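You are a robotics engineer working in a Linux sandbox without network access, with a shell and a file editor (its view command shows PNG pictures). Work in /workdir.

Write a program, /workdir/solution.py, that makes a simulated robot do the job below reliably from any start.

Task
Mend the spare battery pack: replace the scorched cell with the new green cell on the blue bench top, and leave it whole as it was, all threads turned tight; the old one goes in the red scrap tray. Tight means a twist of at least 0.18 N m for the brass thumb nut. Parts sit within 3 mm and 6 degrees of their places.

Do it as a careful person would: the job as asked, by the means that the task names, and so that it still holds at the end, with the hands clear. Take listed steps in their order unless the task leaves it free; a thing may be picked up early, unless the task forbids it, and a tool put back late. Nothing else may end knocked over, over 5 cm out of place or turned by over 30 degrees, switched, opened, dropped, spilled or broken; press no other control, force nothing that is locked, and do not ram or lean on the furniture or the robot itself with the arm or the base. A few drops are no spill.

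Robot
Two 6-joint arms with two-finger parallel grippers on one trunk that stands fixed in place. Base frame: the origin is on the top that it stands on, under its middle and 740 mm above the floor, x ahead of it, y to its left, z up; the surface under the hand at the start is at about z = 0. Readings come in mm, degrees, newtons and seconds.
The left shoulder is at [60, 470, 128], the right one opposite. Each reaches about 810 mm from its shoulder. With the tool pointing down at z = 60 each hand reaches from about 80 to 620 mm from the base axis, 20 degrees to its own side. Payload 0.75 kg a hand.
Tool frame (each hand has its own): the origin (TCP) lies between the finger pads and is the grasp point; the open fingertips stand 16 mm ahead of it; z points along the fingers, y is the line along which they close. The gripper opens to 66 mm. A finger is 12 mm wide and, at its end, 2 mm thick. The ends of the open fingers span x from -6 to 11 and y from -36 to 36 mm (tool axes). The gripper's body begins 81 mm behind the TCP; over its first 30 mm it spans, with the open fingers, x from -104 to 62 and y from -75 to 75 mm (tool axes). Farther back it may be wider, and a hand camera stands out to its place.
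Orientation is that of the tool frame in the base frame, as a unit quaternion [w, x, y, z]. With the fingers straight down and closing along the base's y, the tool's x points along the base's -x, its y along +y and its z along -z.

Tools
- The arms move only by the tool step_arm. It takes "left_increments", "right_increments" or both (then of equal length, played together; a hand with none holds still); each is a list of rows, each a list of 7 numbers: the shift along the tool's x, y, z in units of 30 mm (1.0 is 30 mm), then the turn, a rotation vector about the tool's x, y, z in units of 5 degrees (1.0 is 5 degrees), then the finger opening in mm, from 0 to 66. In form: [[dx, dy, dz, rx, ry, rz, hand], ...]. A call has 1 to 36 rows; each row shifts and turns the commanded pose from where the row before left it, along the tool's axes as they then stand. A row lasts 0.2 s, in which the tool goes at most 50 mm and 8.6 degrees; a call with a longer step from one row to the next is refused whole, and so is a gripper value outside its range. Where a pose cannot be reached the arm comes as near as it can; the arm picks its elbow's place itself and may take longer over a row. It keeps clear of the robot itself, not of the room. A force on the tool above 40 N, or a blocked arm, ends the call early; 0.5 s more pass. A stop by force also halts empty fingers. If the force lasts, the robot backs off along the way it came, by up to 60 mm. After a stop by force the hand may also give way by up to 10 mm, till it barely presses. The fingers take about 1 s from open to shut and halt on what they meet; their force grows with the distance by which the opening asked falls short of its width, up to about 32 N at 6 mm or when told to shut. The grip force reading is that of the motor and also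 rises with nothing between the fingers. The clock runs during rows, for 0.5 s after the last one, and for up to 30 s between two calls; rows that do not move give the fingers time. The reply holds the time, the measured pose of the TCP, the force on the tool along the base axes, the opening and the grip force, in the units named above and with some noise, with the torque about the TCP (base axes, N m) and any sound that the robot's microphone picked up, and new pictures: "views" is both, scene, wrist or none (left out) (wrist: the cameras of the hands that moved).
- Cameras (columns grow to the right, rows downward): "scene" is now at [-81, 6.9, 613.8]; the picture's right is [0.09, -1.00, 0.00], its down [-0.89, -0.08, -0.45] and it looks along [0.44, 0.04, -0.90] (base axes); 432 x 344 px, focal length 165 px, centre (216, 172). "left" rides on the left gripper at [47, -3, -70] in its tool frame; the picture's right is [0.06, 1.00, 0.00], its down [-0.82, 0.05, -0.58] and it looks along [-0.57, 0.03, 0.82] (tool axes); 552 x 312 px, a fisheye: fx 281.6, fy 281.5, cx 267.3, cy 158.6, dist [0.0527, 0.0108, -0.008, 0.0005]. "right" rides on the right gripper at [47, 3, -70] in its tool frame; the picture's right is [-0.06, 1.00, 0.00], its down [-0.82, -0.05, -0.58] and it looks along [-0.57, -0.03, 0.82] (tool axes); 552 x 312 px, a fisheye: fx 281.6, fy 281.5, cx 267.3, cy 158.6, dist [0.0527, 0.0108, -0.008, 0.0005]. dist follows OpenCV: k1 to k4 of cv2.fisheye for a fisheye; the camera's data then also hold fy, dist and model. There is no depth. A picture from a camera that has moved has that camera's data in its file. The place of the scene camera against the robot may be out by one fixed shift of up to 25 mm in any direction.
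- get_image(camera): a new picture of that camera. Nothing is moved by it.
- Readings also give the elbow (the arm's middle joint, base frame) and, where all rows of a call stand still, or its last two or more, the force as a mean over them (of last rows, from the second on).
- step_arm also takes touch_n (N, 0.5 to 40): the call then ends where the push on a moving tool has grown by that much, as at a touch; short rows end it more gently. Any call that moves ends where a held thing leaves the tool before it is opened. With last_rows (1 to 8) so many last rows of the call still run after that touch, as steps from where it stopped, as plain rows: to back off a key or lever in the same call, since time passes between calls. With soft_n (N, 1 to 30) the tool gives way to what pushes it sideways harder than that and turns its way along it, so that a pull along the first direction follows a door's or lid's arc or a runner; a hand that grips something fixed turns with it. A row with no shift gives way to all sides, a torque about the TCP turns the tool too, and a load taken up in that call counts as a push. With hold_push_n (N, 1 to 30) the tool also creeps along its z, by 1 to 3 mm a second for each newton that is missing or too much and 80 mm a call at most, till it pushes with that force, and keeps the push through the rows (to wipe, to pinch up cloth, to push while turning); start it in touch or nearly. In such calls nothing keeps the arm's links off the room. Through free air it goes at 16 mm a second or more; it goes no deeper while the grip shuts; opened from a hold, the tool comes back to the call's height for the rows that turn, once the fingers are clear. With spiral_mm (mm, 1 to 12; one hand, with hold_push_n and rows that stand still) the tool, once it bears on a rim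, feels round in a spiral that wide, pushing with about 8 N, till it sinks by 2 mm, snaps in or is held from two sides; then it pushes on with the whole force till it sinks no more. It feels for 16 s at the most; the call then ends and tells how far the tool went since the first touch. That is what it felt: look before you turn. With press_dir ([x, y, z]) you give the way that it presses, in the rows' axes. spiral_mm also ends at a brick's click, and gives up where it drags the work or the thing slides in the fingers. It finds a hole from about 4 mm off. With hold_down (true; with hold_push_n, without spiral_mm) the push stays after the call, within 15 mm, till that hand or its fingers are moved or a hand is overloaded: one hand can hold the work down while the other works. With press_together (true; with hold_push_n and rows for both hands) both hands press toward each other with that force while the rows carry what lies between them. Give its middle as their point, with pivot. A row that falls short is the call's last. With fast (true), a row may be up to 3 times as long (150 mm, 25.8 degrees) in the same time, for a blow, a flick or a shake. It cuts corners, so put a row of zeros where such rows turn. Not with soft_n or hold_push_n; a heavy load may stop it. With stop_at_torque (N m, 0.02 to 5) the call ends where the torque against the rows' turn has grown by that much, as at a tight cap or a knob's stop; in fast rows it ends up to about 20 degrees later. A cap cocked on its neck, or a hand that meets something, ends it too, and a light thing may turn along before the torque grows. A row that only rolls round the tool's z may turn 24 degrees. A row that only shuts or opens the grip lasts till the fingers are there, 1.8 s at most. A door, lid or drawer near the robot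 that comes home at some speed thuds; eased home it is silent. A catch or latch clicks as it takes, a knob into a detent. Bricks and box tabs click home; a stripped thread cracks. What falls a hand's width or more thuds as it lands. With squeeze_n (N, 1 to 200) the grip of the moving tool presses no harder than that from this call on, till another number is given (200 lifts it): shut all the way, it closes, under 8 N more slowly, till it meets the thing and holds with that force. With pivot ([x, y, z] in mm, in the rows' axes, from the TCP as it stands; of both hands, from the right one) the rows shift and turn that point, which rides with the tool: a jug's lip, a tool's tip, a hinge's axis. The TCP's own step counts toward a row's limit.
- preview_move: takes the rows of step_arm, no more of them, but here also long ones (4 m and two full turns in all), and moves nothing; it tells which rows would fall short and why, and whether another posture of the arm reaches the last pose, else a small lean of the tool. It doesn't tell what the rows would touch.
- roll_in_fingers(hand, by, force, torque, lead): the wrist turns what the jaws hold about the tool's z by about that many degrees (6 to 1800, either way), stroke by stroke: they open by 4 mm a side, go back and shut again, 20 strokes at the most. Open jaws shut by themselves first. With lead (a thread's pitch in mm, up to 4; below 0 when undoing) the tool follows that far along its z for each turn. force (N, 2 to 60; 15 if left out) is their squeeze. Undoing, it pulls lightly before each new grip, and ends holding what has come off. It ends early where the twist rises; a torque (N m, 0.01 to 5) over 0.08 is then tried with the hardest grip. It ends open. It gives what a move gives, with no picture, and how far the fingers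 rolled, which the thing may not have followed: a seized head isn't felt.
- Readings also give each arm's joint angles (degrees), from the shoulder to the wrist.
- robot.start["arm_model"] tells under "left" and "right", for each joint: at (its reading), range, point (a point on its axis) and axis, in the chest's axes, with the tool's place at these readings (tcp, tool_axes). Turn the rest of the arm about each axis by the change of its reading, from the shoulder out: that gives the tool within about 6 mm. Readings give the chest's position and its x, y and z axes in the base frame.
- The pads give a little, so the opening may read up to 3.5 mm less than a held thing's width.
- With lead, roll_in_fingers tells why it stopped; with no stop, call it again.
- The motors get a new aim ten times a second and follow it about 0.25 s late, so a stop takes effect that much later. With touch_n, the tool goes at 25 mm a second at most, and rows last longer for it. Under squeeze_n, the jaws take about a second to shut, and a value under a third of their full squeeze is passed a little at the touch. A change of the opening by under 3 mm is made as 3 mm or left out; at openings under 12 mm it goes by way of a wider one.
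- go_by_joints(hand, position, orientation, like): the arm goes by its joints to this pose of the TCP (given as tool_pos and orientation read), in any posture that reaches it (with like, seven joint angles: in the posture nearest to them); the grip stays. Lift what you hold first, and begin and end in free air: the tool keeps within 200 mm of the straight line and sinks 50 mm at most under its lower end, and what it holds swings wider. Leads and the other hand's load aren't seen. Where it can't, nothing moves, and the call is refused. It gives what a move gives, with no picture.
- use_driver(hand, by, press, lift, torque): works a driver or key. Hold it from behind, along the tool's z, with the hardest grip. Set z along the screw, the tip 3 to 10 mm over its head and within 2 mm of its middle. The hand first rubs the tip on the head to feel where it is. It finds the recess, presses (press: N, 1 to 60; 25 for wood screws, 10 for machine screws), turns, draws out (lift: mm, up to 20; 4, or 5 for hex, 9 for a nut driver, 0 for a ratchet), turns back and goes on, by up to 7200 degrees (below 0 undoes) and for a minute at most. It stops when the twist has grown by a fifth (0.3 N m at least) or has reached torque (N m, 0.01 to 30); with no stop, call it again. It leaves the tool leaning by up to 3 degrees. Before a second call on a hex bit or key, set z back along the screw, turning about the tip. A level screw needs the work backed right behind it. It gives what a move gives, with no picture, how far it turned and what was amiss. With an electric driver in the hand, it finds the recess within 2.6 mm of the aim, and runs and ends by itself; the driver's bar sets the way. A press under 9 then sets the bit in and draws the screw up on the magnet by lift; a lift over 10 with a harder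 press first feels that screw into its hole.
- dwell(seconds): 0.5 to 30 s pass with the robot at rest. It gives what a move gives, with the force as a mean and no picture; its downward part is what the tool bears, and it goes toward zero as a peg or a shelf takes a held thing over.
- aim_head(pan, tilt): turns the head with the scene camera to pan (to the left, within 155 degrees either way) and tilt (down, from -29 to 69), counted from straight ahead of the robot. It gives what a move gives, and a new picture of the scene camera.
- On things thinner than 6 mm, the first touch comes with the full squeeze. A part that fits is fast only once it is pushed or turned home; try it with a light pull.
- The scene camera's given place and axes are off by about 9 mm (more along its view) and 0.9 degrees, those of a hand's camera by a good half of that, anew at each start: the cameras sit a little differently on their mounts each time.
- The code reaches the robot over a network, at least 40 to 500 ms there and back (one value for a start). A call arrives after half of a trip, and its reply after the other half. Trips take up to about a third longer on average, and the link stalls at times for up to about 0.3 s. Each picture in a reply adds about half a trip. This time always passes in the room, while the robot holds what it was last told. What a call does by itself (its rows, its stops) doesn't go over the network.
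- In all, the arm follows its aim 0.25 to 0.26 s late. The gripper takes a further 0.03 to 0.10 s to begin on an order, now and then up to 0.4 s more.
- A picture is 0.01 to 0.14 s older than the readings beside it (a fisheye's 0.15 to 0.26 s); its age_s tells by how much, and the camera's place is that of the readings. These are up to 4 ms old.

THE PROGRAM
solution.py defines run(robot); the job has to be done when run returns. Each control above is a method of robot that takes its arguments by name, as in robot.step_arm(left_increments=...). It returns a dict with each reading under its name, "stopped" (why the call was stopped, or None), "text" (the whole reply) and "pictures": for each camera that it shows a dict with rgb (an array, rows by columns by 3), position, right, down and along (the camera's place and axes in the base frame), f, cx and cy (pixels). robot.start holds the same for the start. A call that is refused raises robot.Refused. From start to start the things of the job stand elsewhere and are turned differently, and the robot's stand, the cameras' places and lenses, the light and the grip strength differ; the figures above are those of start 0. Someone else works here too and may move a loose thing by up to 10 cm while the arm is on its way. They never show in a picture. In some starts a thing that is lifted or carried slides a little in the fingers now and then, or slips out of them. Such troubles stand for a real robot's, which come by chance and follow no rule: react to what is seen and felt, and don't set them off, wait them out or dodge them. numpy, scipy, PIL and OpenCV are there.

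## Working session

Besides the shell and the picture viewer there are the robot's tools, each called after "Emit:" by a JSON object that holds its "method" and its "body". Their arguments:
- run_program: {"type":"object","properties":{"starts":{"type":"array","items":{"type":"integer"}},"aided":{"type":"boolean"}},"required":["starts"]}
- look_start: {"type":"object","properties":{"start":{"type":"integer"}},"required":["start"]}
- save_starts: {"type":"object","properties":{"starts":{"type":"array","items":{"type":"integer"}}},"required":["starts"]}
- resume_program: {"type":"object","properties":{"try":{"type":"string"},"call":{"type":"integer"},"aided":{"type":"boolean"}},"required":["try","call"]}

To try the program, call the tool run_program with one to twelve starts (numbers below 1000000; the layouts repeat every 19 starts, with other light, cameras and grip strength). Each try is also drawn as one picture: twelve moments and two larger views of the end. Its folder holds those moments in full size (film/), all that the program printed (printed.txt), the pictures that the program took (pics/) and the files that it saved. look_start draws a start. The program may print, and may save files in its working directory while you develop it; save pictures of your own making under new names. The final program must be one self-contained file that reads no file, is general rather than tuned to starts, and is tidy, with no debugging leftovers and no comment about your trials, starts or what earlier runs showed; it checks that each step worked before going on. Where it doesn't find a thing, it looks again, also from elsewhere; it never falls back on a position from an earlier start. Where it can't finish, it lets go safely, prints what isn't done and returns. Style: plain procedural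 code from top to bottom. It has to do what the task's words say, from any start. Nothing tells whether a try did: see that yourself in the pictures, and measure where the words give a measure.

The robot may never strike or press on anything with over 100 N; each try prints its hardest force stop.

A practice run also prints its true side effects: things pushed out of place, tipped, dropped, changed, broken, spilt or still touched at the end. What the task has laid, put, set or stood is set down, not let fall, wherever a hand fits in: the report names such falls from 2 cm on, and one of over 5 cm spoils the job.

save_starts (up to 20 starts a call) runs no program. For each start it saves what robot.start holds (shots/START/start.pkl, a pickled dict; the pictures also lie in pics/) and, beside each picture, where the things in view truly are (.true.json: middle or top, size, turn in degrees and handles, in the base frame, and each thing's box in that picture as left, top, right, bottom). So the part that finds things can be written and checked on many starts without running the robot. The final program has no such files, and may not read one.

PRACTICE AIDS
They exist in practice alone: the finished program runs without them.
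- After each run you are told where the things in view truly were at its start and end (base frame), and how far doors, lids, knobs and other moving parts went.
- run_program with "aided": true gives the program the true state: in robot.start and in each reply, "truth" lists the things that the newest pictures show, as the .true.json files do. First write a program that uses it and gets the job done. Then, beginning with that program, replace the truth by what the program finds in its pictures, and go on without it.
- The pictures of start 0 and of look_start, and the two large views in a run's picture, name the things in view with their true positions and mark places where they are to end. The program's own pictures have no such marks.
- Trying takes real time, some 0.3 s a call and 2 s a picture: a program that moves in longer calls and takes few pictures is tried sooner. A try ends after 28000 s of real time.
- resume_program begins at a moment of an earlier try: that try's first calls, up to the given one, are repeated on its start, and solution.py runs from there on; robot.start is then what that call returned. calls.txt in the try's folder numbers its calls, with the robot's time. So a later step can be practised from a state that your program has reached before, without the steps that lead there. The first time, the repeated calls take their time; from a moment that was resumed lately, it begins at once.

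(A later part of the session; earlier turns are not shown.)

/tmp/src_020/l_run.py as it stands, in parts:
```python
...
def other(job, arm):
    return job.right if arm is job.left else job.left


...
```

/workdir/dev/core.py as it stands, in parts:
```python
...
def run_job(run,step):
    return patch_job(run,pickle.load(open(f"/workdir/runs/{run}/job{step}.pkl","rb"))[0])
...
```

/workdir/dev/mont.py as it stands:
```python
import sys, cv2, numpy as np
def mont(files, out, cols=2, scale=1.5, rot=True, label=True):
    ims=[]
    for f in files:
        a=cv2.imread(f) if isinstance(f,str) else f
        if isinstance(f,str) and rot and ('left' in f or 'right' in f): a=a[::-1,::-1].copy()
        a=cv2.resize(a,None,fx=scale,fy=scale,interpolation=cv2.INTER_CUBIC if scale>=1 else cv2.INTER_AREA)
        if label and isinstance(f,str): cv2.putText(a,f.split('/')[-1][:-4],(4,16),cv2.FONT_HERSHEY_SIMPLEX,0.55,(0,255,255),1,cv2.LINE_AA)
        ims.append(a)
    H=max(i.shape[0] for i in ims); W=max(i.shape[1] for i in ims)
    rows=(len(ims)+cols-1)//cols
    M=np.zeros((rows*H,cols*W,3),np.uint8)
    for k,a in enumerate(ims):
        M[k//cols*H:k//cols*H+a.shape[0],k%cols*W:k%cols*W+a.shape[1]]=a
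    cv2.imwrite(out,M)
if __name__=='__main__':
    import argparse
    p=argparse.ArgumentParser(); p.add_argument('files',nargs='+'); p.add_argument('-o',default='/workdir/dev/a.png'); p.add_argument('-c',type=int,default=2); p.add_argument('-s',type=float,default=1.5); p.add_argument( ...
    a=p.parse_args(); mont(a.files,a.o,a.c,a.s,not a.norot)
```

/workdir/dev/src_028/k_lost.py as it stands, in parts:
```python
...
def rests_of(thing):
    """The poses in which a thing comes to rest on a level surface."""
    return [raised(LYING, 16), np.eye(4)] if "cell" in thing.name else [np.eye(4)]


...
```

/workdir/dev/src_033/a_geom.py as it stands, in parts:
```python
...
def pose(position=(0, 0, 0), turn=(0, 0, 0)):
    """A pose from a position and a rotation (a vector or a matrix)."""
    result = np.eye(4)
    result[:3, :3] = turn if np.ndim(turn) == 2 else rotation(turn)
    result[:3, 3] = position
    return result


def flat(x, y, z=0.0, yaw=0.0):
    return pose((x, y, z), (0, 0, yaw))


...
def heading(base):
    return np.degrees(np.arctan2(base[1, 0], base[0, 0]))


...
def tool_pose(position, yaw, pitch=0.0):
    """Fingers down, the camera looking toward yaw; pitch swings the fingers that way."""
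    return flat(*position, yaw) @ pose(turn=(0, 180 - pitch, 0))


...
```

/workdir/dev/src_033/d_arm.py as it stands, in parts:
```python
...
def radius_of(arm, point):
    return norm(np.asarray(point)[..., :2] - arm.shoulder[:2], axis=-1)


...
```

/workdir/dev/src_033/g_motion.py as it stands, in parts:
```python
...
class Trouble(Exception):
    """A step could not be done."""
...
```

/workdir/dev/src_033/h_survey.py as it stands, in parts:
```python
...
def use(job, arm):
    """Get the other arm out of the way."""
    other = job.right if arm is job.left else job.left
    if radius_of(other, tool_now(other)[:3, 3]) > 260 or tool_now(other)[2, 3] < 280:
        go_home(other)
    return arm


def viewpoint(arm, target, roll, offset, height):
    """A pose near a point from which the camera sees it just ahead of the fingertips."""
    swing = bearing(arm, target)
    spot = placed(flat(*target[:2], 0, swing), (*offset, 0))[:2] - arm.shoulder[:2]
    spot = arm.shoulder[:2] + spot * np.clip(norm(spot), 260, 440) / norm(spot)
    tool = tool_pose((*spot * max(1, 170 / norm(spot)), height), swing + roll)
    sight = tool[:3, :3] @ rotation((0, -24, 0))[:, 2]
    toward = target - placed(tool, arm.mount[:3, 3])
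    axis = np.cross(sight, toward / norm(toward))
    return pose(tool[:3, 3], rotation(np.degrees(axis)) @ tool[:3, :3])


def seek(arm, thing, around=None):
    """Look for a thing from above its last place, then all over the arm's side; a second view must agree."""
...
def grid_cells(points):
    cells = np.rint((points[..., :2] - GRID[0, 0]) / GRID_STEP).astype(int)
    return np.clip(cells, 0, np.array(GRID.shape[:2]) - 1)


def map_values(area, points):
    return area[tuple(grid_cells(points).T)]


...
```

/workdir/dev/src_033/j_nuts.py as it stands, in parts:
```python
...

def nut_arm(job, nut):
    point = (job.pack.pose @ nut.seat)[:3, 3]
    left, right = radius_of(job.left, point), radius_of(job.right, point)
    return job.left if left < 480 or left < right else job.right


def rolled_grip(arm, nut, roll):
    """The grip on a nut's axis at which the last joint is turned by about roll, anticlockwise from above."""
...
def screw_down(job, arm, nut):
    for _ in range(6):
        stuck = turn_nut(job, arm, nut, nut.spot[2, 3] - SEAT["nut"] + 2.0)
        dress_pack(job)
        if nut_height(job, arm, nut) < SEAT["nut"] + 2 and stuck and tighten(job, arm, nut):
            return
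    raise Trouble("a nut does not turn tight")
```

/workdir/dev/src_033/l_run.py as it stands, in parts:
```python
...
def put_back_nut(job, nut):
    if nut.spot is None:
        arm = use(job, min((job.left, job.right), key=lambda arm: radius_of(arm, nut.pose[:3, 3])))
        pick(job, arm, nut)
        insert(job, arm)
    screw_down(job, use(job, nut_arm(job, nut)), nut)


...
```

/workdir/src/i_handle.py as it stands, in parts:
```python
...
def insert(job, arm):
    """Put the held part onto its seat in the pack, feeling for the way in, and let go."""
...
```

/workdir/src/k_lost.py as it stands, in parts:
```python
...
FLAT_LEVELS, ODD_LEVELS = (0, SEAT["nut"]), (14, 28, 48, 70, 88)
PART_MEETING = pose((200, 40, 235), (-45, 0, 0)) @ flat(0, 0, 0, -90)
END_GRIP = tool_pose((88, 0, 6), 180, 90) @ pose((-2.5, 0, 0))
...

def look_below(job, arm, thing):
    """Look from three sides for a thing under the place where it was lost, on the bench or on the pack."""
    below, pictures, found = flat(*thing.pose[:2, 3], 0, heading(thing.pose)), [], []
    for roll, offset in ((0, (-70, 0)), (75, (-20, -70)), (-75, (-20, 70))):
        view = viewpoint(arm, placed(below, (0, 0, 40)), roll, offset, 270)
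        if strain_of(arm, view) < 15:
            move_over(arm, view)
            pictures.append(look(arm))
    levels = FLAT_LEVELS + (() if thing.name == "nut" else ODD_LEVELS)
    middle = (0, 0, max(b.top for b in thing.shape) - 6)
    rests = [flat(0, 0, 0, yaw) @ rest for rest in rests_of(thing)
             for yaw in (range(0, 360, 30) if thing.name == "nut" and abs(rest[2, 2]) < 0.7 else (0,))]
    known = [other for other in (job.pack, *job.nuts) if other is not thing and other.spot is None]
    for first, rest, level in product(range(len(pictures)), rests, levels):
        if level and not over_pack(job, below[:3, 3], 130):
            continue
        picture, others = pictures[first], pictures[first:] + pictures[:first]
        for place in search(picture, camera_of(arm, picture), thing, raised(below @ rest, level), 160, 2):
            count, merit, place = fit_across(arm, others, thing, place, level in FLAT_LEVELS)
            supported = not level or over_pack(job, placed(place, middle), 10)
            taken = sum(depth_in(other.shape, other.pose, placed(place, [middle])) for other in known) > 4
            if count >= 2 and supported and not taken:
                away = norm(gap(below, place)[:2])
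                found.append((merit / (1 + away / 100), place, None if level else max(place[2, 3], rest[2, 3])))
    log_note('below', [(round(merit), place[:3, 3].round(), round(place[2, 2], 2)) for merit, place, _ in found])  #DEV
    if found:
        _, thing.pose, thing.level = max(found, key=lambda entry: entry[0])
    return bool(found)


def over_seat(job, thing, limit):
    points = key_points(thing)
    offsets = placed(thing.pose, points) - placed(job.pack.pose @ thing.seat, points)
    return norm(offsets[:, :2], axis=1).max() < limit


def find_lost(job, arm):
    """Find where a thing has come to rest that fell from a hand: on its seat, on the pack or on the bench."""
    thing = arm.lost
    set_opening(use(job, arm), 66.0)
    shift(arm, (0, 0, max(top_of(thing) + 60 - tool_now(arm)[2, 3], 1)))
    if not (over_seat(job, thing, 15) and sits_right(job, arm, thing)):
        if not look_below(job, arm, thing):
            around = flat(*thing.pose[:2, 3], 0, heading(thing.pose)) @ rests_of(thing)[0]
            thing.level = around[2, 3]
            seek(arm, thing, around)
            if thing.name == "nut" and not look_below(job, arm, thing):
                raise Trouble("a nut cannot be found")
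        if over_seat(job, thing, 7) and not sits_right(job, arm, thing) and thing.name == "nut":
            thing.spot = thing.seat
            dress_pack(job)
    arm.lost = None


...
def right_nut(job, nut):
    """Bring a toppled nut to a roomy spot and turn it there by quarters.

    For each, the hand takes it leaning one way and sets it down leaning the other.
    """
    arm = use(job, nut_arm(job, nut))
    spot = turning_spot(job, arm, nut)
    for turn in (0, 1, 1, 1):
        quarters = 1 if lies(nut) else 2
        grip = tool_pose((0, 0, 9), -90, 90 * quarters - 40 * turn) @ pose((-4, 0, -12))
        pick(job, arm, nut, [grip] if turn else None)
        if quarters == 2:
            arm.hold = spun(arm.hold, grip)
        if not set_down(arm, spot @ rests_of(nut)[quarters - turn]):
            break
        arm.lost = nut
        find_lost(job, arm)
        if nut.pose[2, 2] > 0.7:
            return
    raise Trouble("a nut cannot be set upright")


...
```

View /workdir/dev/a.png

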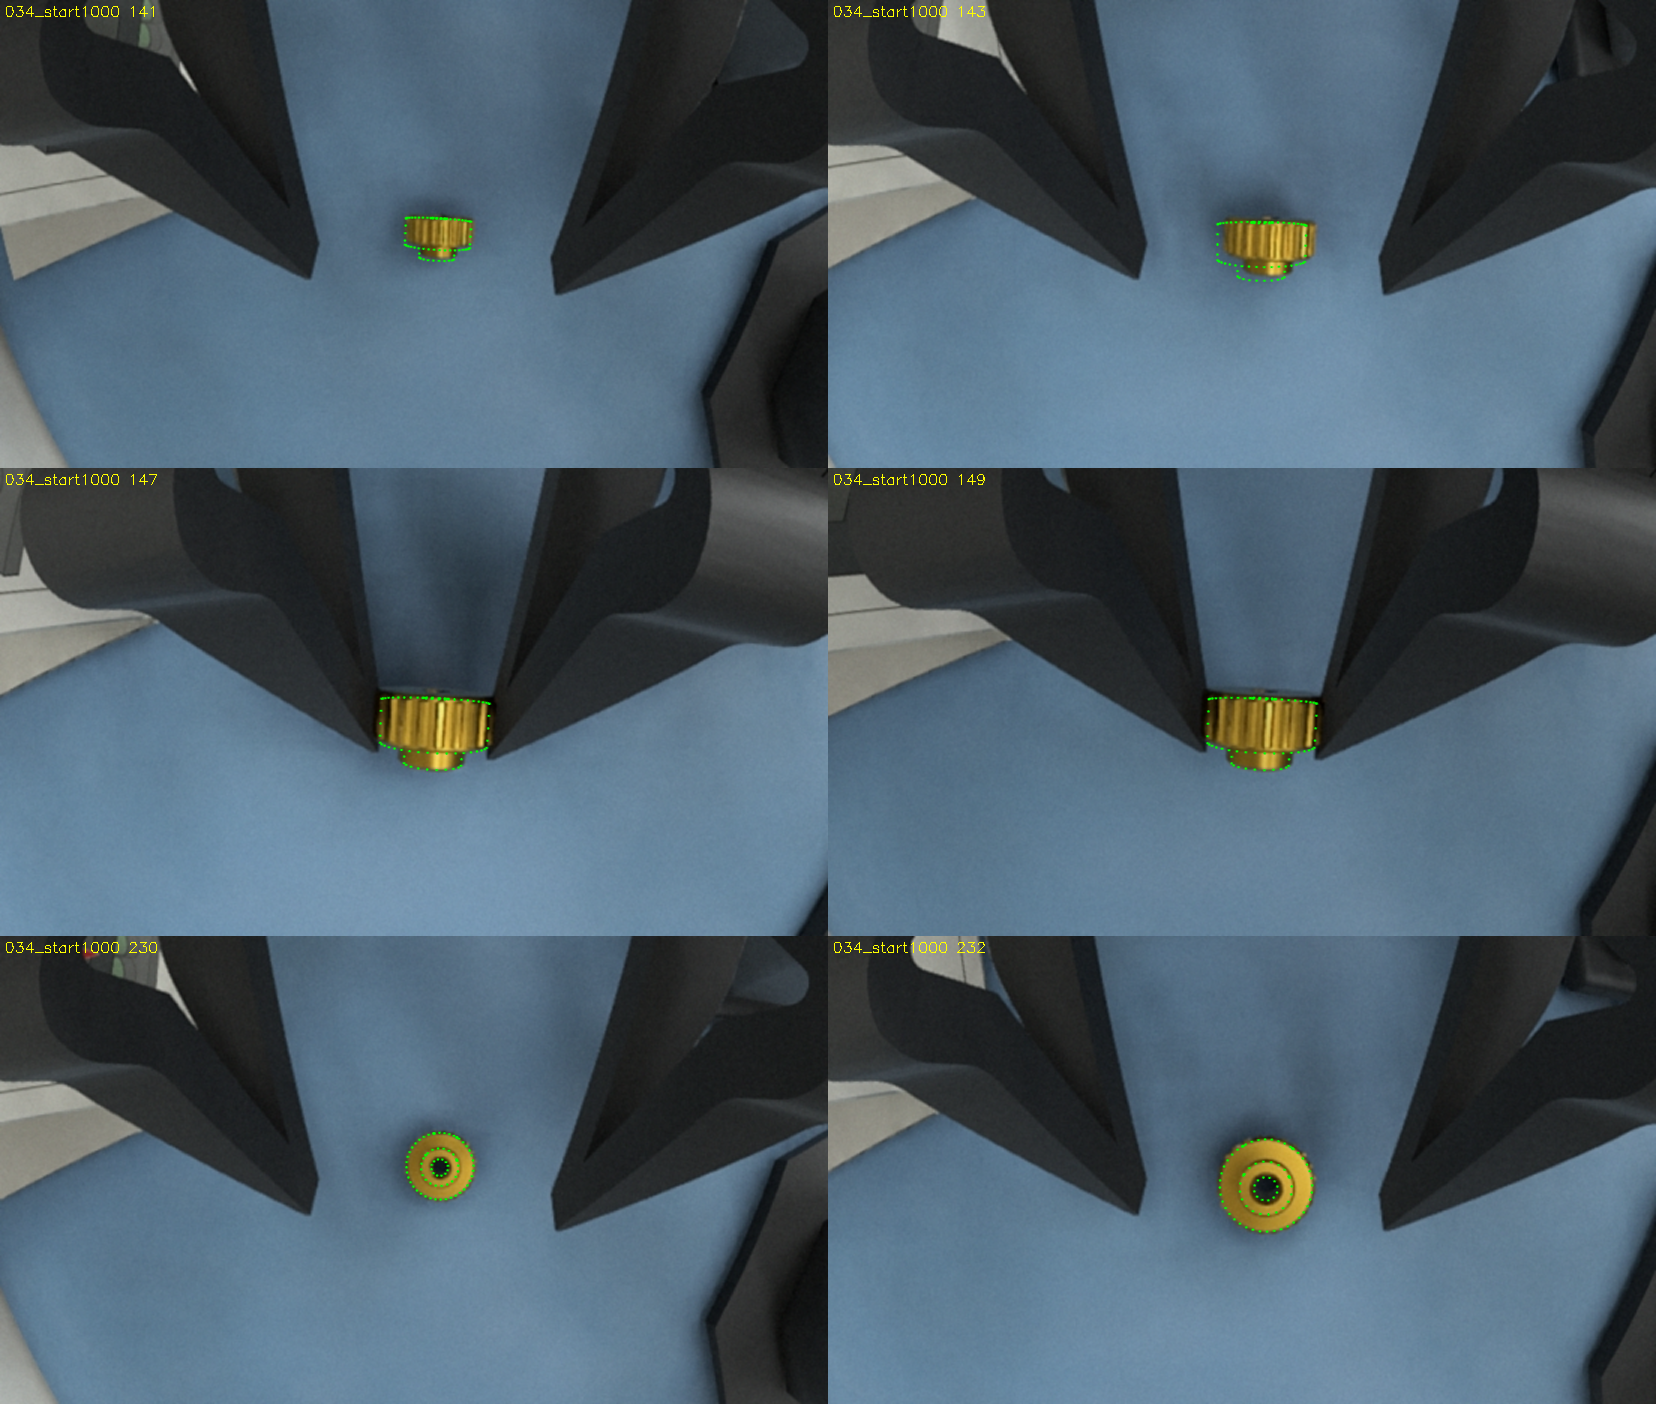

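```bash
cd /workdir; cat dev/core.py dev/devlog.py; cat src/e_vision.py; grep -n -E "==|####|TRUTH|below|AGAIN|STOPPED|! " runs/034_start1006/log.txt | cut -c1-200
```

```text
import pickle,glob,sys,time
for f in ['_head']+sorted(p.split('/')[-1][:-3] for p in glob.glob('/workdir/src/[a-y]_*.py')): exec(compile(open(f'/workdir/src/{f}.py').read(),f,'exec'))
np.set_printoptions(suppress=True, precision=2, linewidth=200)
sys.path.insert(0,'/workdir/dev')
from mont import mont
def ovl(pic,pts,rel,s=2,img=None,col=(0,255,0)):
    if img is None: img=cv2.resize(np.ascontiguousarray(pic.lens['rgb'][...,::-1]),None,fx=s,fy=s,interpolation=cv2.INTER_CUBIC)
    X=placed(rel,pts)
    for u in (project(pic,X[X[:,2]>1])+.5)*s-.5: cv2.circle(img,tuple(int(v) for v in np.round(np.clip(u,-1e3,1e4)*16)),10,col,-1,cv2.LINE_AA,4)
    return img
def flipall(ims): return [np.ascontiguousarray(i[::-1,::-1]) for i in ims]
def dataset(run,h,start=None):
    L=pickle.load(open(f'/workdir/runs/{run}/log.pkl','rb')); st=L[0] if start is None else pickle.load(open(f'/workdir/shots/{start}/start.pkl','rb'))
    arm=new_arm(Record(start=st),h); P=[]
    for i,r in enumerate(L[1:]):
        if h in r.get('pictures',{}):
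            take_readings(arm,r.get('state',r)); p=new_picture(arm,r['pictures'][h]); p.i=i+1; p.truth=r.get('truth'); P.append(p)
    return arm,P
DEBUG=False
import json,os,builtins
for _n in ('log_note','log_call','log_fits','log_hold','log_settle'): globals()[_n]=lambda *a,**k: None
def run_job(run,step):
    return patch_job(run,pickle.load(open(f"/workdir/runs/{run}/job{step}.pkl","rb"))[0])
def patch_job(run,job):
    if hasattr(job,'open_air'): job.leeway=cv2.distanceTransform(job.open_air.astype(np.uint8), cv2.DIST_L2, 5) * GRID_STEP
    if hasattr(job,'leeway'): job.open_air=job.leeway>0
    for a in (job.left,job.right):
        if not hasattr(a,"balance") and "first_balance" in globals(): a.balance=first_balance(cv2.imread(f"/workdir/runs/{run}/pics/000_{a.name}.png")[...,::-1])
    for t in [job.pack,job.tray,job.old,job.new,*job.nuts,*job.parts.values()]:
        for k,v in dict(level=None,watcher=None,tried=[]).items():
            if not hasattr(t,k): setattr(t,k,v)
        for b in t.shape:
            if not hasattr(b,"loose"): b.loose=t is job.pack and 0<b.weight<=0.25 and b.half[0]!=16
    return job
def run_job0(run,step):
    return pickle.load(open(f'/workdir/runs/{run}/job{step}.pkl','rb'))[0]
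def run_pics(run):
    out={}
    for p in pickle.load(open(f'/workdir/runs/{run}/pics.pkl','rb')):
        out[p['call']]=p
        for f in p.get('fits',[]):
            for b in f[1]:
                if not hasattr(b,'loose'): b.loose=f[0]=='pack' and 0<b.weight<=0.25 and b.half[0]!=16
    return out
def run_picture(run,call,arm=None,P=None):
    P=P or run_pics(run); p=P[call]
    if arm is None:
        job=run_job(run,sorted(int(f.split('job')[-1][:-4]) for f in glob.glob(f'/workdir/runs/{run}/job*.pkl'))[0]); arm=getattr(job,p['name'])
    fs=sorted((x for x in glob.glob(f'/workdir/runs/{run}/pics/*.json') if 'true' not in x and not x.split('/')[-1].startswith('000')),key=lambda x:int(x.split('/')[-1].split('_')[0]))
    f=fs[len(fs)-len(P)+sorted(P).index(call)][:-5]
    lens=json.load(open(f+'.json')); lens['rgb']=cv2.imread(f+'.png')[...,::-1]
    arm.joints,arm.width,arm.errors,arm.hold=p['joints'],p['width'],p['errors'].copy(),p['hold']
    pic=new_picture(arm,lens); pic.info=p; pic.file=f
    return arm,pic
def show_fits(run,calls,cols=2,s=1.5,plain=False):
    P=run_pics(run); ims=[]
    for c in calls:
        c=min(P,key=lambda k:abs(k-c-0.1)); arm,pic=run_picture(run,c,P=P); img=ovl(pic,np.zeros((0,3)),np.eye(4),s)
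        for name,shape,rel,prior in ([] if plain else pic.info.get('fits',[])):
            r=rel if rel is not None else prior
            if r is None: continue
            pts=visible_edges(shape,inv(r)[:3,3],3)[0]; img=ovl(pic,pts,r,s,img,(0,255,0) if rel is not None else (0,0,255))
        img=flipall([img])[0]; cv2.putText(img,f'{run} {c}',(4,16),cv2.FONT_HERSHEY_SIMPLEX,0.5,(0,255,255),1); ims.append(img)
    mont(ims,'/workdir/dev/a.png',cols,1)
# ---- development only
import pickle, time, traceback, os
np.set_printoptions(suppress=True, precision=2, linewidth=220)
DEV = Record(calls=0, t=0.0, truth=None, pics=[], force=0, trace=[], resume=None)
OUT = open('log.txt', 'w', buffering=1)
def log_note(*a): print(f'  [{DEV.calls}]', *a, file=OUT)
def log_call(arm, reply):
    DEV.calls += 1; DEV.t = reply['time_s']; DEV.F = reply[arm.name + '_ft_force']
    DEV.trace.append(dict(call=DEV.calls, t=DEV.t, name=arm.name, aim=arm.aim.copy(), joints=arm.joints.copy(), tool=tool_now(arm), F=DEV.F, T=reply[arm.name + '_torque'], width=arm.width, grip=reply[arm.name + '_grasp_force'], stopped=arm.stopped, by=[f.name for f in traceback.extract_stack()][-7:-2]))
    if arm.stopped: log_note('STOP', arm.name, arm.stopped[:110], DEV.F)
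    for l in reply['text'].split('\n'):
        if any(k in l for k in ('sound', 'heard', 'short', 'click', 'thud', 'crack')): log_note('TEXT', l[:200])
    if reply.get('pictures'):
        DEV.truth = reply.get('truth')
        DEV.pics.append(dict(call=DEV.calls, name=arm.name, joints=arm.joints, width=arm.width, errors=arm.errors.copy(), hold=arm.hold, load=arm.load and arm.load.name, truth=DEV.truth, mount=arm.mount))
def fits_text(fits): return ' '.join('%.2f/%.2f/%d%s' % (f.share, f.colour, f.support, 't' if getattr(f, 'tracked', 0) else '') for f in sorted(fits, key=lambda f: -f.merit)[:3])
def log_fits(arm, picture, thing, fits, fit):
    DEV.pics[-1].setdefault('fits', []).append((thing.name, thing.shape, None if fit is None else fit.relative, None if thing.pose is None else inv(camera_of(arm, picture)) @ thing.pose))
    if fit is None: log_note(arm.name[0], 'NO', thing.name, fits_text(fits)); return
    P = fit.pose; d = '' if thing.pose is None else gap(thing.pose, P)
    log_note(arm.name[0], thing.name, P[:3, 3].round(1), round(heading(P), 1), 'd', d, fits_text(fits), *(['e', fit.state[:6]] if thing.name == 'pack' else []))
def log_hold(arm, picture, fits, fit):
    DEV.pics[-1].setdefault('fits', []).append(('hold', arm.load.shape, None if fit is None else fit.relative, inv(mount_of(arm)) @ arm.hold))
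    log_note(arm.name[0], 'hold', arm.load.name, 'w', arm.width, 'NO' if fit is None else gap(arm.hold, mount_of(arm) @ fit.relative), fits_text(fits))
def log_settle(arm, goal, points, attempt):
    log_note(arm.name[0], 'settle', attempt, gap(goal, tool_now(arm)), 'F', DEV.F)
def dev_start(robot, job):
    now = robot.start['time_s']
    if now < 1: return job
    import glob
    best = None
    for f in sorted(glob.glob('/workdir/runs/*/job*.pkl')):
        got = pickle.load(open(f, 'rb'))
        if len(got) < 3: continue
        miss = norm(got[0].left.joints - job.left.joints) + norm(got[0].right.joints - job.right.joints) + abs(got[2] - now) + 10 * norm(got[0].left.mount[:3, 3] - job.left.mount[:3, 3]) * 0
        if best is None or miss < best[0]: best = miss, f, got
    print('resuming', best[:2])
    job, DEV.calls, DEV.t = best[2]; DEV.resume = int(best[1].split('job')[-1][:-4])
    job.left.robot = job.right.robot = robot
    return job


def dev_skip(job, number, name):
    if DEV.resume and number < DEV.resume: return True
    robot = job.left.robot; job.left.robot = job.right.robot = None
    pickle.dump((job, DEV.calls, DEV.t), open(f'job{number}.pkl', 'wb')); job.left.robot = job.right.robot = robot
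    print(f'== {number} {name} call {DEV.calls} t {DEV.t} cpu {time.process_time():.0f}', file=OUT); print(f'{number}:{DEV.calls}', end=' ')
    return number >= UNTIL
real_run = run
def run(robot):
    try: real_run(robot)
    except Exception: print(traceback.format_exc()[-700:]); log_note(traceback.format_exc())
    pickle.dump(DEV.pics, open('pics.pkl', 'wb')); pickle.dump(DEV.trace, open('trace.pkl', 'wb')); print('end call', DEV.calls, 't', DEV.t)

# ------------------------------------------------------------------ pictures

BENCH_TINT = np.log(125) + np.array([-0.22, 0, 0.13])


def first_balance(rgb):
    """What makes up for a dark camera, as an addend to the logarithms of red, green and blue."""
    return np.full(3, max(0.0, np.log(160 / (np.percentile(rgb[..., 1], 90) + 6))))


def tints(logs):
    """How much redder and bluer than green each pixel is, and how much lighter than the bench top."""
    red, green, blue = logs.transpose(2, 0, 1)
    return red - green, blue - green, green - BENCH_TINT[1]


def balanced(arm, rgb):
    """The picture's logarithm, with exposure and colour cast judged from the blue bench top."""
    rgb = cv2.GaussianBlur(np.asarray(rgb, np.float32), (0, 0), max(0.7, 0.7 * float(arm.balance[1])))
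    logs = np.log((rgb + 3) * np.exp(arm.balance) + 3)
    warm, cool, light = tints(logs)
    bench = (cool - warm > 0.2) & (abs(warm + 0.22) < 0.22) & (cool < 0.4) & (light > -0.7)
    if bench.mean() > 0.04:
        correction = BENCH_TINT - np.median(logs[bench], 0)
        logs, arm.balance = logs + correction, arm.balance + correction * bench.mean()
    return logs.astype(np.float32)


def colour_maps(logs):
    """For each colour a map that is 1 where the picture has it."""
    warm, cool, light = tints(logs)
    plain = (abs(warm) < 0.2) & (abs(cool) < 0.22) & (cool - warm < 0.23)
    red = (warm > 0.45) & (cool > -0.1 - 0.35 * warm)
    return {"blue": (cool - warm > 0.23) & (cool > 0.02) & (warm > -0.5) & (light > -0.9),
            "yellow": (cool < np.where(light > 0.35, -0.25, -0.68)) & (warm > -0.15) & (warm < 0.6),
            "green": (warm < -0.25) & (cool < -0.12),
            "red": red,
            "brown": (warm > -0.08) & (light < -0.4) & ~red,
            "grey": plain & (light > -1.1) & (light < 0.25),
            "dark": (abs(warm) < 0.3) & (abs(cool) < 0.3) & (light < -0.55)}


def finger_lines(width, side):
    """A finger's outline as its camera sees it: root, two corners of the tip, knuckle, housing."""
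    corners = np.array([(-40.0, 2.0, -108.0), (-0.3, 0.0, 15.3), (8.7, 0.0, 16.0), (22.0, 17.7, -38.9),
                        (22.0, 150.0, -38.9)])
    return (corners + (0, width / 2, 0)) * (1, side, 1)


def finger_edges(width):
    points, directions = [], []
    for side in (-1, 1):
        root, far, near, knuckle, _ = finger_lines(width, side)
        for start, end, length in ((far, root, 35), (far, near, 8), (near, knuckle, 45)):
            direction = (end - start) / norm(end - start)
            steps = np.arange(1.0, length, length / 14)
            points.append(start + steps[:, None] * direction)
            directions.append(np.tile(direction, (len(steps), 1)))
    points = np.vstack(points)
    return points, np.vstack(directions), np.ones(len(points)), np.zeros(len(points), bool)


def mask_fingers(arm, picture):
    """Mark the part of the picture that the fingers leave clear."""
    covered = np.zeros(picture.rgb.shape[:2], np.uint8)
    for side in (-1, 1):
        corners = finger_lines(picture.width, side)
        line = np.vstack([np.linspace(a, b, 20) for a, b in zip(corners, corners[1:])])
        pixels = project(picture, placed(inv(mount_of(arm)), line))
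        beyond = [(side * 2000, pixels[-1, 1]), (side * 2000, 2000), (pixels[0, 0], 2000)]
        cv2.fillPoly(covered, [np.vstack([pixels, beyond]).astype(np.int32)], 1)
    picture.clear = 1 - cv2.dilate(covered, np.ones((7, 7), np.uint8)).astype(np.float32)
    picture.clear[[0, 1, -2, -1]] = picture.clear[:, [0, 1, -2, -1]] = 0


def new_picture(arm, lens):
    logs = balanced(arm, lens["rgb"])
    picture = Record(lens=lens, rgb=np.exp(logs) - 6, colours=colour_maps(logs), joints=arm.joints, width=arm.width)
    mask_fingers(arm, picture)
    return picture


def calibrate_mount(arm, pictures):
    """Find the camera's place on the hand from the dark fingers, which stand alike in all pictures."""
    blend = Record(lens=pictures[0].lens, rgb=np.max([p.rgb for p in pictures], 0),
                   clear=np.ones_like(pictures[0].clear))
    edges = points, directions, *_ = finger_edges(pictures[0].width)
    brightness = cv2.GaussianBlur(np.minimum(blend.rgb[..., 2], 110), (0, 0), 2)
    inside = placed(inv(arm.mount), points)
    inward = np.cross(inside, directions @ arm.mount[:3, :3])
    inward *= (np.sign((inward @ arm.mount[:3, :3].T)[:, 1] * points[:, 1]) / norm(inward, axis=1))[:, None]
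    shifts = np.mgrid[-15:15.1:1.5, -15:15.1:1.5, -21:21.1:3].reshape(3, -1).T
    sides = [sample(brightness, project(blend, inside + step * inward - shifts[:, None])) for step in (-1, 1)]
    start = np.r_[shifts[abs(sides[0] - sides[1]).sum(1).argmax()], 0, 0, 0]
    fit = fit_edges(blend, lambda eye: edges, lambda state: inv(nudged(arm.mount, state)),
                    np.zeros(6), np.diag(MOUNT_DOUBT) ** 2, start)
    if fit.share > 0.5:
        arm.errors[6:], arm.doubt[6:12, 6:12] = fit.state, fit.covariance + np.diag([0.09] * 3 + [0] * 3)
        for picture in pictures:
            mask_fingers(arm, picture)
    return fit.share > 0.5
1:== 0 look call 0 t 0.0 cpu 1
10:== 1 off call 19 t 81.0 cpu 90
32:== 2 topple call 79 t 233.2 cpu 109
33:  [79] #### mode 1
62:  [151] ! AGAIN the hand does not get round the nut
63:  [151] #### mode 1
73:  [163] ! AGAIN the nut slipped out of the left hand
74:  [171] below []
93:  [189] ! AGAIN the nut cannot be found
94:  [196] below []
113:  [214] ! AGAIN the nut cannot be found
114:  [221] below []
133:  [239] ! AGAIN the nut cannot be found
134:  [246] below []
153:  [264] STOPPED the nut cannot be found Traceback (most recent call last):
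```

```bash
cd /workdir; cat src/k_cells.py; python3 dev/truth.py 034_start1006 140 200 nut; ls runs/034_start1006 runs/034_start1006/film; sed -n 50,100p runs/034_start1006/log.txt | cut -c1-200
```

```text
# ------------------------------------------------------------------ the cells
# A cell's z points along it, to the end that is up in the pack.

CELL_MEETING = pose((200, 30, 200), (-45, 0, 0)) @ flat(0, 0, -CELL_LENGTH / 2, 90)


def read_slots(job):
    """Find the scorched cell's slot and, from its neighbours, whether the red end belongs up there."""
    arm, pack = use(job, job.left), job.pack
    ring = np.array([placed(flat(0, 0, 83.6, yaw), (10.5, 0, 0)) for yaw in range(0, 360, 12)])
    votes = {colour: np.zeros(4) for colour in ("red", "dark", "seen")}
    for roll, offset in ((0, (-20, 0)), (60, (-20, 0)), (-60, (-40, 0)), (110, (0, 0)), (-110, (0, 0))):
        view = viewpoint(arm, placed(pack.pose, (0, 0, 80)), roll, offset, 235)
        if strain_of(arm, view) > 15:
            continue
        move_over(arm, view)
        picture = look(arm)
        if not locate(arm, picture, pack):
            continue
        for k, x in enumerate(SLOT_X):
            pixels = project(picture, placed(inv(camera_of(arm, picture)) @ pack.pose, ring + (x, 0, 0)))
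            red = colour_votes(picture, "red", pixels) > 0.5
            dull = sample(picture.rgb, pixels).max(2) < 65
            clear = sample(picture.clear, pixels) > 0.99
            votes["red"][k] += (red & ~dull).sum()
            votes["dark"][k] += (dull & clear).sum()
            votes["seen"][k] += clear.sum()
        log_note('slots', votes)  #DEV
        if votes["seen"].min() >= 20:
            dark, red = votes["dark"] / votes["seen"], votes["red"] / votes["seen"]
            slot = int(dark.argmax())
            same = np.array([(k - slot) % 2 == 0 for k in range(4) if k != slot])
            says_up = (np.delete(red, slot) > 0.4) == same
            if dark[slot] > 0.6 and np.delete(dark, slot).max() < 0.4 and len(set(says_up)) == 1:
                return slot, bool(says_up[0])
    raise Trouble("the scorched cell cannot be told from the others")


def fetch_cell(job, cell, arm):
    """Get a cell into one hand: the left takes it standing, the right lying, and they pass it on if need be."""
    first = use(job, job.right if lies(cell) else job.left)
    pick(job, first, cell)
    if first is not arm:
        grips = {"left": flat(0, 0, 0, 90 - heading(job.cell_grip)) @ job.cell_grip, "right": SIDE_GRIP}
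        first.hold = spun(first.hold, grips[first.name])
        hand_over(first, arm, CELL_MEETING, grips[arm.name])


def tray_place(arm, tray):
    """The held cell's pose on the tray's floor that the arm reaches best, leaning the hand if it must."""
    def cost(option):
        goal = place_for(*option) @ inv(arm.hold)
        strain = strain_of(arm, goal) + strain_of(arm, raised(goal, SAFE_HEIGHT))
        return strain + 0.5 * abs(option[1]) + (0.05 * abs(joints_for(arm, goal)[5]) if strain < 1000 else 0)

    def place_for(yaw, lean):
        return tray.pose @ flat(0, 0, TRAY_FLOOR + 18 + 0.2 * abs(lean), yaw) @ LYING @ flat(0, 0, 0, lean)

    return place_for(*min(((yaw, lean) for yaw in range(0, 360, 30) for lean in (0, -14, 14, -28, 28)), key=cost))


def over_tray(job):
    middle = placed(inv(job.tray.pose) @ job.old.pose, (0, 0, CELL_LENGTH / 2))
    return (abs(middle) < (*TRAY[0].half, 42)).all()


def shows_in_tray(arm, tray):
    """Does a picture show a patch as large as half a cell in the red of the tray?"""
    inside = np.mgrid[-52:53:2, -42:43:2, 20:21].reshape(3, -1).T
    for roll in (None, 40, -50):
        if roll:
            move_over(arm, viewpoint(arm, tray.pose[:3, 3], roll, (-30, 0), 200))
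        picture = look(arm)
        if locate(arm, picture, tray):
            pixels = project(picture, placed(inv(camera_of(arm, picture)) @ tray.pose, inside))
            log_note('patch', 4 * (colour_votes(picture, "red", pixels) < -0.5).sum())  #DEV
            if 4 * (colour_votes(picture, "red", pixels) < -0.5).sum() > 800:
                return True
    return False


def lay_in_tray(job, arm):
    cell, tray = arm.load, job.tray
    for _ in range(5):
        before, place = tray.pose, tray_place(arm, tray)
        move_over(arm, raised(place @ inv(arm.hold), 80))
        if not locate(arm, look_past_load(arm), tray):
            seek(arm, tray)
        elif norm(gap(before, tray.pose)[:2]) < 15 and set_down(arm, flat(*gap(before, tray.pose)[:2]) @ place):
            break
    else:
        raise Trouble("the old cell cannot be laid in the scrap tray")
    shift(arm, (0, 0, 30))
    if not shows_in_tray(arm, tray):
        arm.lost = cell
        raise Trouble("the old cell does not show in the scrap tray")


def find_scorched_cell(job):
    slot, red_up = read_slots(job)
    old = job.old
    old.spot = old.seat = job.new.seat = flat(SLOT_X[slot], 0, SEAT["cell"])
    old.pose = job.pack.pose @ old.spot
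    job.cell_grip = best_grip(job, job.left, old, grips_on(old), [old.pose])
    if not red_up:
        job.new.shape = [Record(**{**vars(b), "bottom": CELL_LENGTH - b.top, "top": CELL_LENGTH - b.bottom})
                         for b in NEW_CELL]
    seek(use(job, job.right), job.tray, flat(250, -200))


def scrap_old_cell(job):
    if not over_tray(job):
        fetch_cell(job, job.old, job.right)
        lay_in_tray(job, job.right)


def fit_new_cell(job):
    if job.new.pose is None:
        seek(use(job, job.right), job.new, flat(200, -150, CRADLE_HEIGHT) @ LYING)
    if job.new.spot is None:
        fetch_cell(job, job.new, job.left)
        insert(job, job.left)
160 brass thumb nut [284.0, 476.0, 8.0] yaw 166.0 tilt 0
162 brass thumb nut [285.0, 476.0, 38.0] yaw 166.0 tilt 0
167 brass thumb nut [425.0, 139.0, 13.0] yaw 153.0 tilt 90
runs/034_start1006:
calls.txt
film
film.png
job0.pkl
job1.pkl
job2.pkl
log.txt
pics
pics.pkl
printed.txt
solution.py
trace.pkl

runs/034_start1006/film:
00_0s.png
01_61s.png
02_91s.png
03_111s.png
04_147s.png
05_187s.png
06_237s.png
07_299s.png
08_373s.png
09_437s.png
10_545s.png
11_657s.png
  [122] l NO nut 1.00/1.00/13 0.00/0.16/0 0.00/0.01/0
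  [125] l nut [290.2 469.2  -0.9] 0.2 d [ 0.62  0.32  0.52  0.08 -0.14  0.  ] 0.91/1.00/48 0.91/1.00/48 0.00/0.99/0
  [127] l nut [290.2 468.2  -1. ] 0.2 d [ 0.29 -0.97  0.77 -0.09 -0.11  0.  ] 0.81/1.00/43 0.77/1.00/39
  [130] l NO nut 0.99/1.00/14 0.00/0.22/0 0.00/0.04/0
  [133] l nut [289.8 469.   -0.9] 0.2 d [ 0.11  1.04  0.9   0.13 -0.15  0.  ] 0.92/1.00/50 0.92/1.00/50 0.00/0.94/0
  [135] l nut [289.9 468.3  -0.7] 0.2 d [ 0.5  -0.75  1.02 -0.13 -0.08  0.  ] 0.78/1.00/40 0.78/1.00/40
  [138] l NO nut 0.99/1.00/13 0.00/0.09/0 0.00/0.11/0
  [141] l nut [290.6 469.2  -0.9] 0.2 d [ 1.06  1.27  0.4   0.17 -0.14  0.  ] 0.90/1.00/47 0.90/1.00/48 0.00/1.00/0
  [143] l nut [290.2 468.3  -0.9] 0.2 d [-0.16 -1.04  0.77 -0.13 -0.1   0.  ] 0.84/1.00/46 0.84/1.00/46
  [146] l NO nut 0.99/1.00/13 0.00/0.16/0 0.00/0.06/0
  [149] l nut [289.8 469.1  -0.9] 0.2 d [ 0.16  1.21  0.79  0.17 -0.16  0.  ] 0.91/1.00/49 0.92/1.00/49 0.00/0.99/0
  [151] l nut [289.9 468.1  -0.6] 0.2 d [ 0.53 -1.1   1.08 -0.09 -0.09  0.  ] 0.77/1.00/39 0.77/1.00/39
  [151] ! AGAIN the hand does not get round the nut
  [151] #### mode 1
  [154] l nut [289.6 469.7   0.5] 0.1 d [-0.06  1.89  1.68  0.16 -0.05 -0.  ] 0.89/1.00/54 0.89/1.00/54 0.00/0.99/0
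  [155] l settle 0 [ 0.02  0.38  1.17 -0.15 -0.03  0.11] F [0.4, -0.9, 1.6]
  [156] l nut [289.4 470.    0.8] 0.2 d [-0.53  0.03  0.01 -0.15  0.11 -0.  ] 0.93/1.00/58 0.93/1.00/58 0.00/0.84/0
  [158] l settle glide [-0.3  -0.38  0.07  0.12 -0.04  0.23] F [1.0, 0.6, 2.4]
  [158] l settle 0 [-0.3  -0.38  0.07  0.12 -0.04  0.23] F [1.0, 0.6, 2.4]
  [160] l hold nut w 24.3 [-0.15 -0.43 -0.08  0.15 -0.15 -0.02] 0.96/0.99/58
  [162] l hold nut w 24.3 [-0.19  0.12  0.37 -0.07 -0.01  0.  ] 0.97/0.98/60
  [163] STOP left stopped in row 13 (left hand): the held thing left the tool; the commanded pose is now the measured one [-1.6, -0.5, -0.2]
  [163] TEXT heard: thud
  [163] ! AGAIN the nut slipped out of the left hand
  [171] below []
  [173] l NO nut 0.00/0.99/0 0.00/-0.33/0
  [173] l NO nut 0.00/0.99/0 0.00/1.00/0 0.00/0.49/0
  [175] l NO nut 0.36/-0.16/1 0.00/0.84/0 0.00/-0.33/0
  [175] l NO nut 0.00/0.84/0 0.00/0.67/0 0.00/0.79/0
  [177] l NO nut 0.00/1.00/0 0.00/-0.33/0
  [177] l NO nut 0.46/0.32/13 0.00/0.75/0 0.00/0.59/0
  [179] l NO nut 0.00/0.00/0
  [179] l NO nut 0.70/0.30/34 0.28/-0.29/1 0.00/0.82/0
  [181] l NO nut 0.00/1.00/0 0.00/1.00/0 0.00/1.00/0
  [181] l NO nut 0.00/0.58/0 0.00/0.37/0 0.00/0.57/0
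  [183] l NO nut 0.00/0.00/0
  [183] l NO nut 0.57/0.32/21 0.00/0.00/0
  [185] l NO nut 0.00/-0.33/0
  [185] l NO nut 0.48/0.38/6 0.00/0.79/0 0.00/0.93/0
  [187] l NO nut 0.00/0.00/0
  [187] l NO nut 0.00/0.61/0 0.00/0.00/0
  [189] l NO nut 0.00/0.00/0
  [189] l NO nut 0.48/0.16/15 0.28/-0.24/1 0.00/1.00/0
  [189] ! AGAIN the nut cannot be found
  [196] below []
  [198] l NO nut 0.00/1.00/0 0.00/-0.33/0
  [198] l NO nut 0.00/0.65/0 0.00/0.79/0 0.00/0.50/0
  [200] l NO nut 0.20/-0.07/0 0.00/-0.33/0
  [200] l NO nut 0.00/0.95/0 0.00/0.95/0 0.00/1.00/0
  [202] l NO nut 0.00/0.98/0 0.00/-0.33/0
  [202] l NO nut 0.71/0.32/33 0.58/-0.32/8 0.48/0.98/2
```

```bash
cd /workdir; cp -r src dev/src_034; python3 - <<'E'
import sys; sys.path.insert(0,'/workdir/dev'); from ed import *
sub('src/j_nuts.py','''def nut_arm(job, nut):
    point = (job.pack.pose @ nut.seat)[:3, 3]
    left, right = radius_of(job.left, point), radius_of(job.right, point)
    return job.left if left < 480 or left < right else job.right


''','')
sub('src/h_survey.py','''def viewpoint(arm, target, roll, offset, height):''','''def arm_for(job, place):
    """Get ready the arm that best reaches a pose."""
    left, right = radius_of(job.left, place[:3, 3]), radius_of(job.right, place[:3, 3])
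    return use(job, job.left if left < 480 or left < right else job.right)


def viewpoint(arm, target, roll, offset, height):''')
sub('src/l_run.py','arm = use(job, nut_arm(job, nut))\n    if nut.spot is not None:','arm = arm_for(job, job.pack.pose @ nut.seat)\n    if nut.spot is not None:')
sub('src/l_run.py','arm = use(job, min((job.left, job.right), key=lambda arm: radius_of(arm, nut.pose[:3, 3])))','arm = arm_for(job, nut.pose)')
sub('src/l_run.py','screw_down(job, use(job, nut_arm(job, nut)), nut)','screw_down(job, arm_for(job, job.pack.pose @ nut.seat), nut)')
sub('src/k_lost.py','arm = use(job, nut_arm(job, nut))','arm = arm_for(job, nut.pose)')
sub('src/k_lost.py','tool_pose((0, 0, 9), -90, 90 * quarters - 40 * turn)','tool_pose((0, 0, 13 - 4 * quarters), -90, 90 * quarters - 40 * turn)')
sub('src/k_lost.py','''def look_below(job, arm, thing):
    """Look from three sides for a thing under the place where it was lost, on the bench or on the pack."""
    below, pictures, found = flat(*thing.pose[:2, 3], 0, heading(thing.pose)), [], []''','''def look_about(job, arm, thing, point):
    """Look from three sides for a fallen thing round a point, on the bench or on the pack."""
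    below, pictures, found = flat(*point, 0, heading(thing.pose)), [], []''')
sub('src/k_lost.py','known = [other for other in (job.pack, *job.nuts) if other is not thing and other.spot is None]','known = [other for other in (job.pack, *job.parts.values(), *job.nuts)\n             if other is not thing and other.spot is None]')
sub('src/k_lost.py','''        if not look_below(job, arm, thing):
            around = flat(*thing.pose[:2, 3], 0, heading(thing.pose)) @ rests_of(thing)[0]
            thing.level = around[2, 3]
            seek(arm, thing, around)
            if thing.name == "nut" and not look_below(job, arm, thing):
                raise Trouble("a nut cannot be found")
''','''        if not look_about(job, arm, thing, thing.pose[:2, 3]):
            comb_bench(job, thing)
''')
sub('src/k_lost.py','''def over_seat(job, thing, limit):''','''def comb_bench(job, thing):
    """Search the bench piece by piece for a thing that has rolled away, the nearest pieces first."""
    for point in sorted(BENCH_PIECES, key=lambda point: norm(point - thing.pose[:2, 3])):
        if map_values(job.leeway, point) > 0 and look_about(job, arm_for(job, flat(*point)), thing, point):
            return
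    raise Trouble(f"the {thing.name} cannot be found")


def over_seat(job, thing, limit):''')
sub('src/k_lost.py','PART_MEETING =','BENCH_PIECES = np.mgrid[100:461:180, -630:631:180].reshape(2, -1).T\nPART_MEETING =')
E
python3 - <<'E'
exec(open('/workdir/dev/core.py').read())
ims=[]
for r in ['034_start1006','034_start1000','034_start1007','034_start1009']:
    job=run_job(r,1)
    im=np.dstack([job.free*120+ (job.leeway>0)*100]*3).astype(np.uint8).copy()
    for p in BENCH_PIECES:
        c=grid_cells(p); cv2.circle(im,(int(c[1]),int(c[0])),2,(0,0,255),-1)
    c=grid_cells(np.zeros(2)); cv2.circle(im,(int(c[1]),int(c[0])),12,(0,255,0),1)
    ims.append(cv2.resize(np.ascontiguousarray(im[::-1,::-1]),None,fx=2,fy=2))
mont(ims,'/workdir/dev/a.png',2,1)
E
```

```text
(no output)
```

View /workdir/dev/a.png

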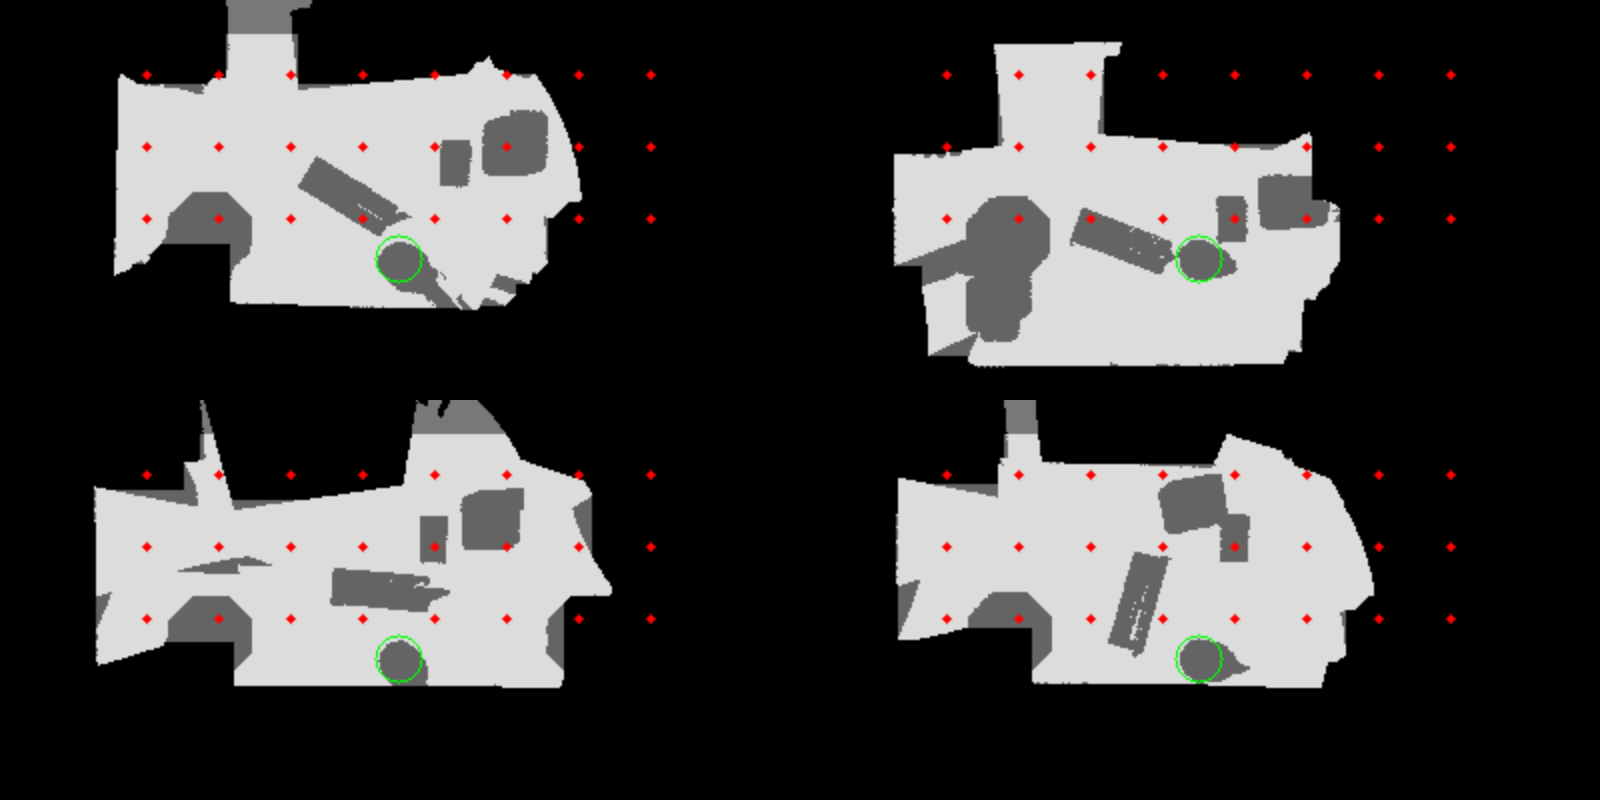

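```bash
cd /workdir; python3 - <<'E'
exec(open('/workdir/dev/core.py').read())
ims=[cv2.imread(glob.glob(f'/workdir/runs/034_start{s}/film/00_*.png')[0]) for s in (1000,1002,1004,1006,1007,1009)]
print([i.shape for i in ims])
mont([cv2.resize(i,None,fx=560/i.shape[1],fy=560/i.shape[1]) for i in ims],'/workdir/dev/a.png',3,1)
E
```

```text
[(400, 640, 3), (400, 640, 3), (400, 640, 3), (400, 640, 3), (400, 640, 3), (400, 640, 3)]
```

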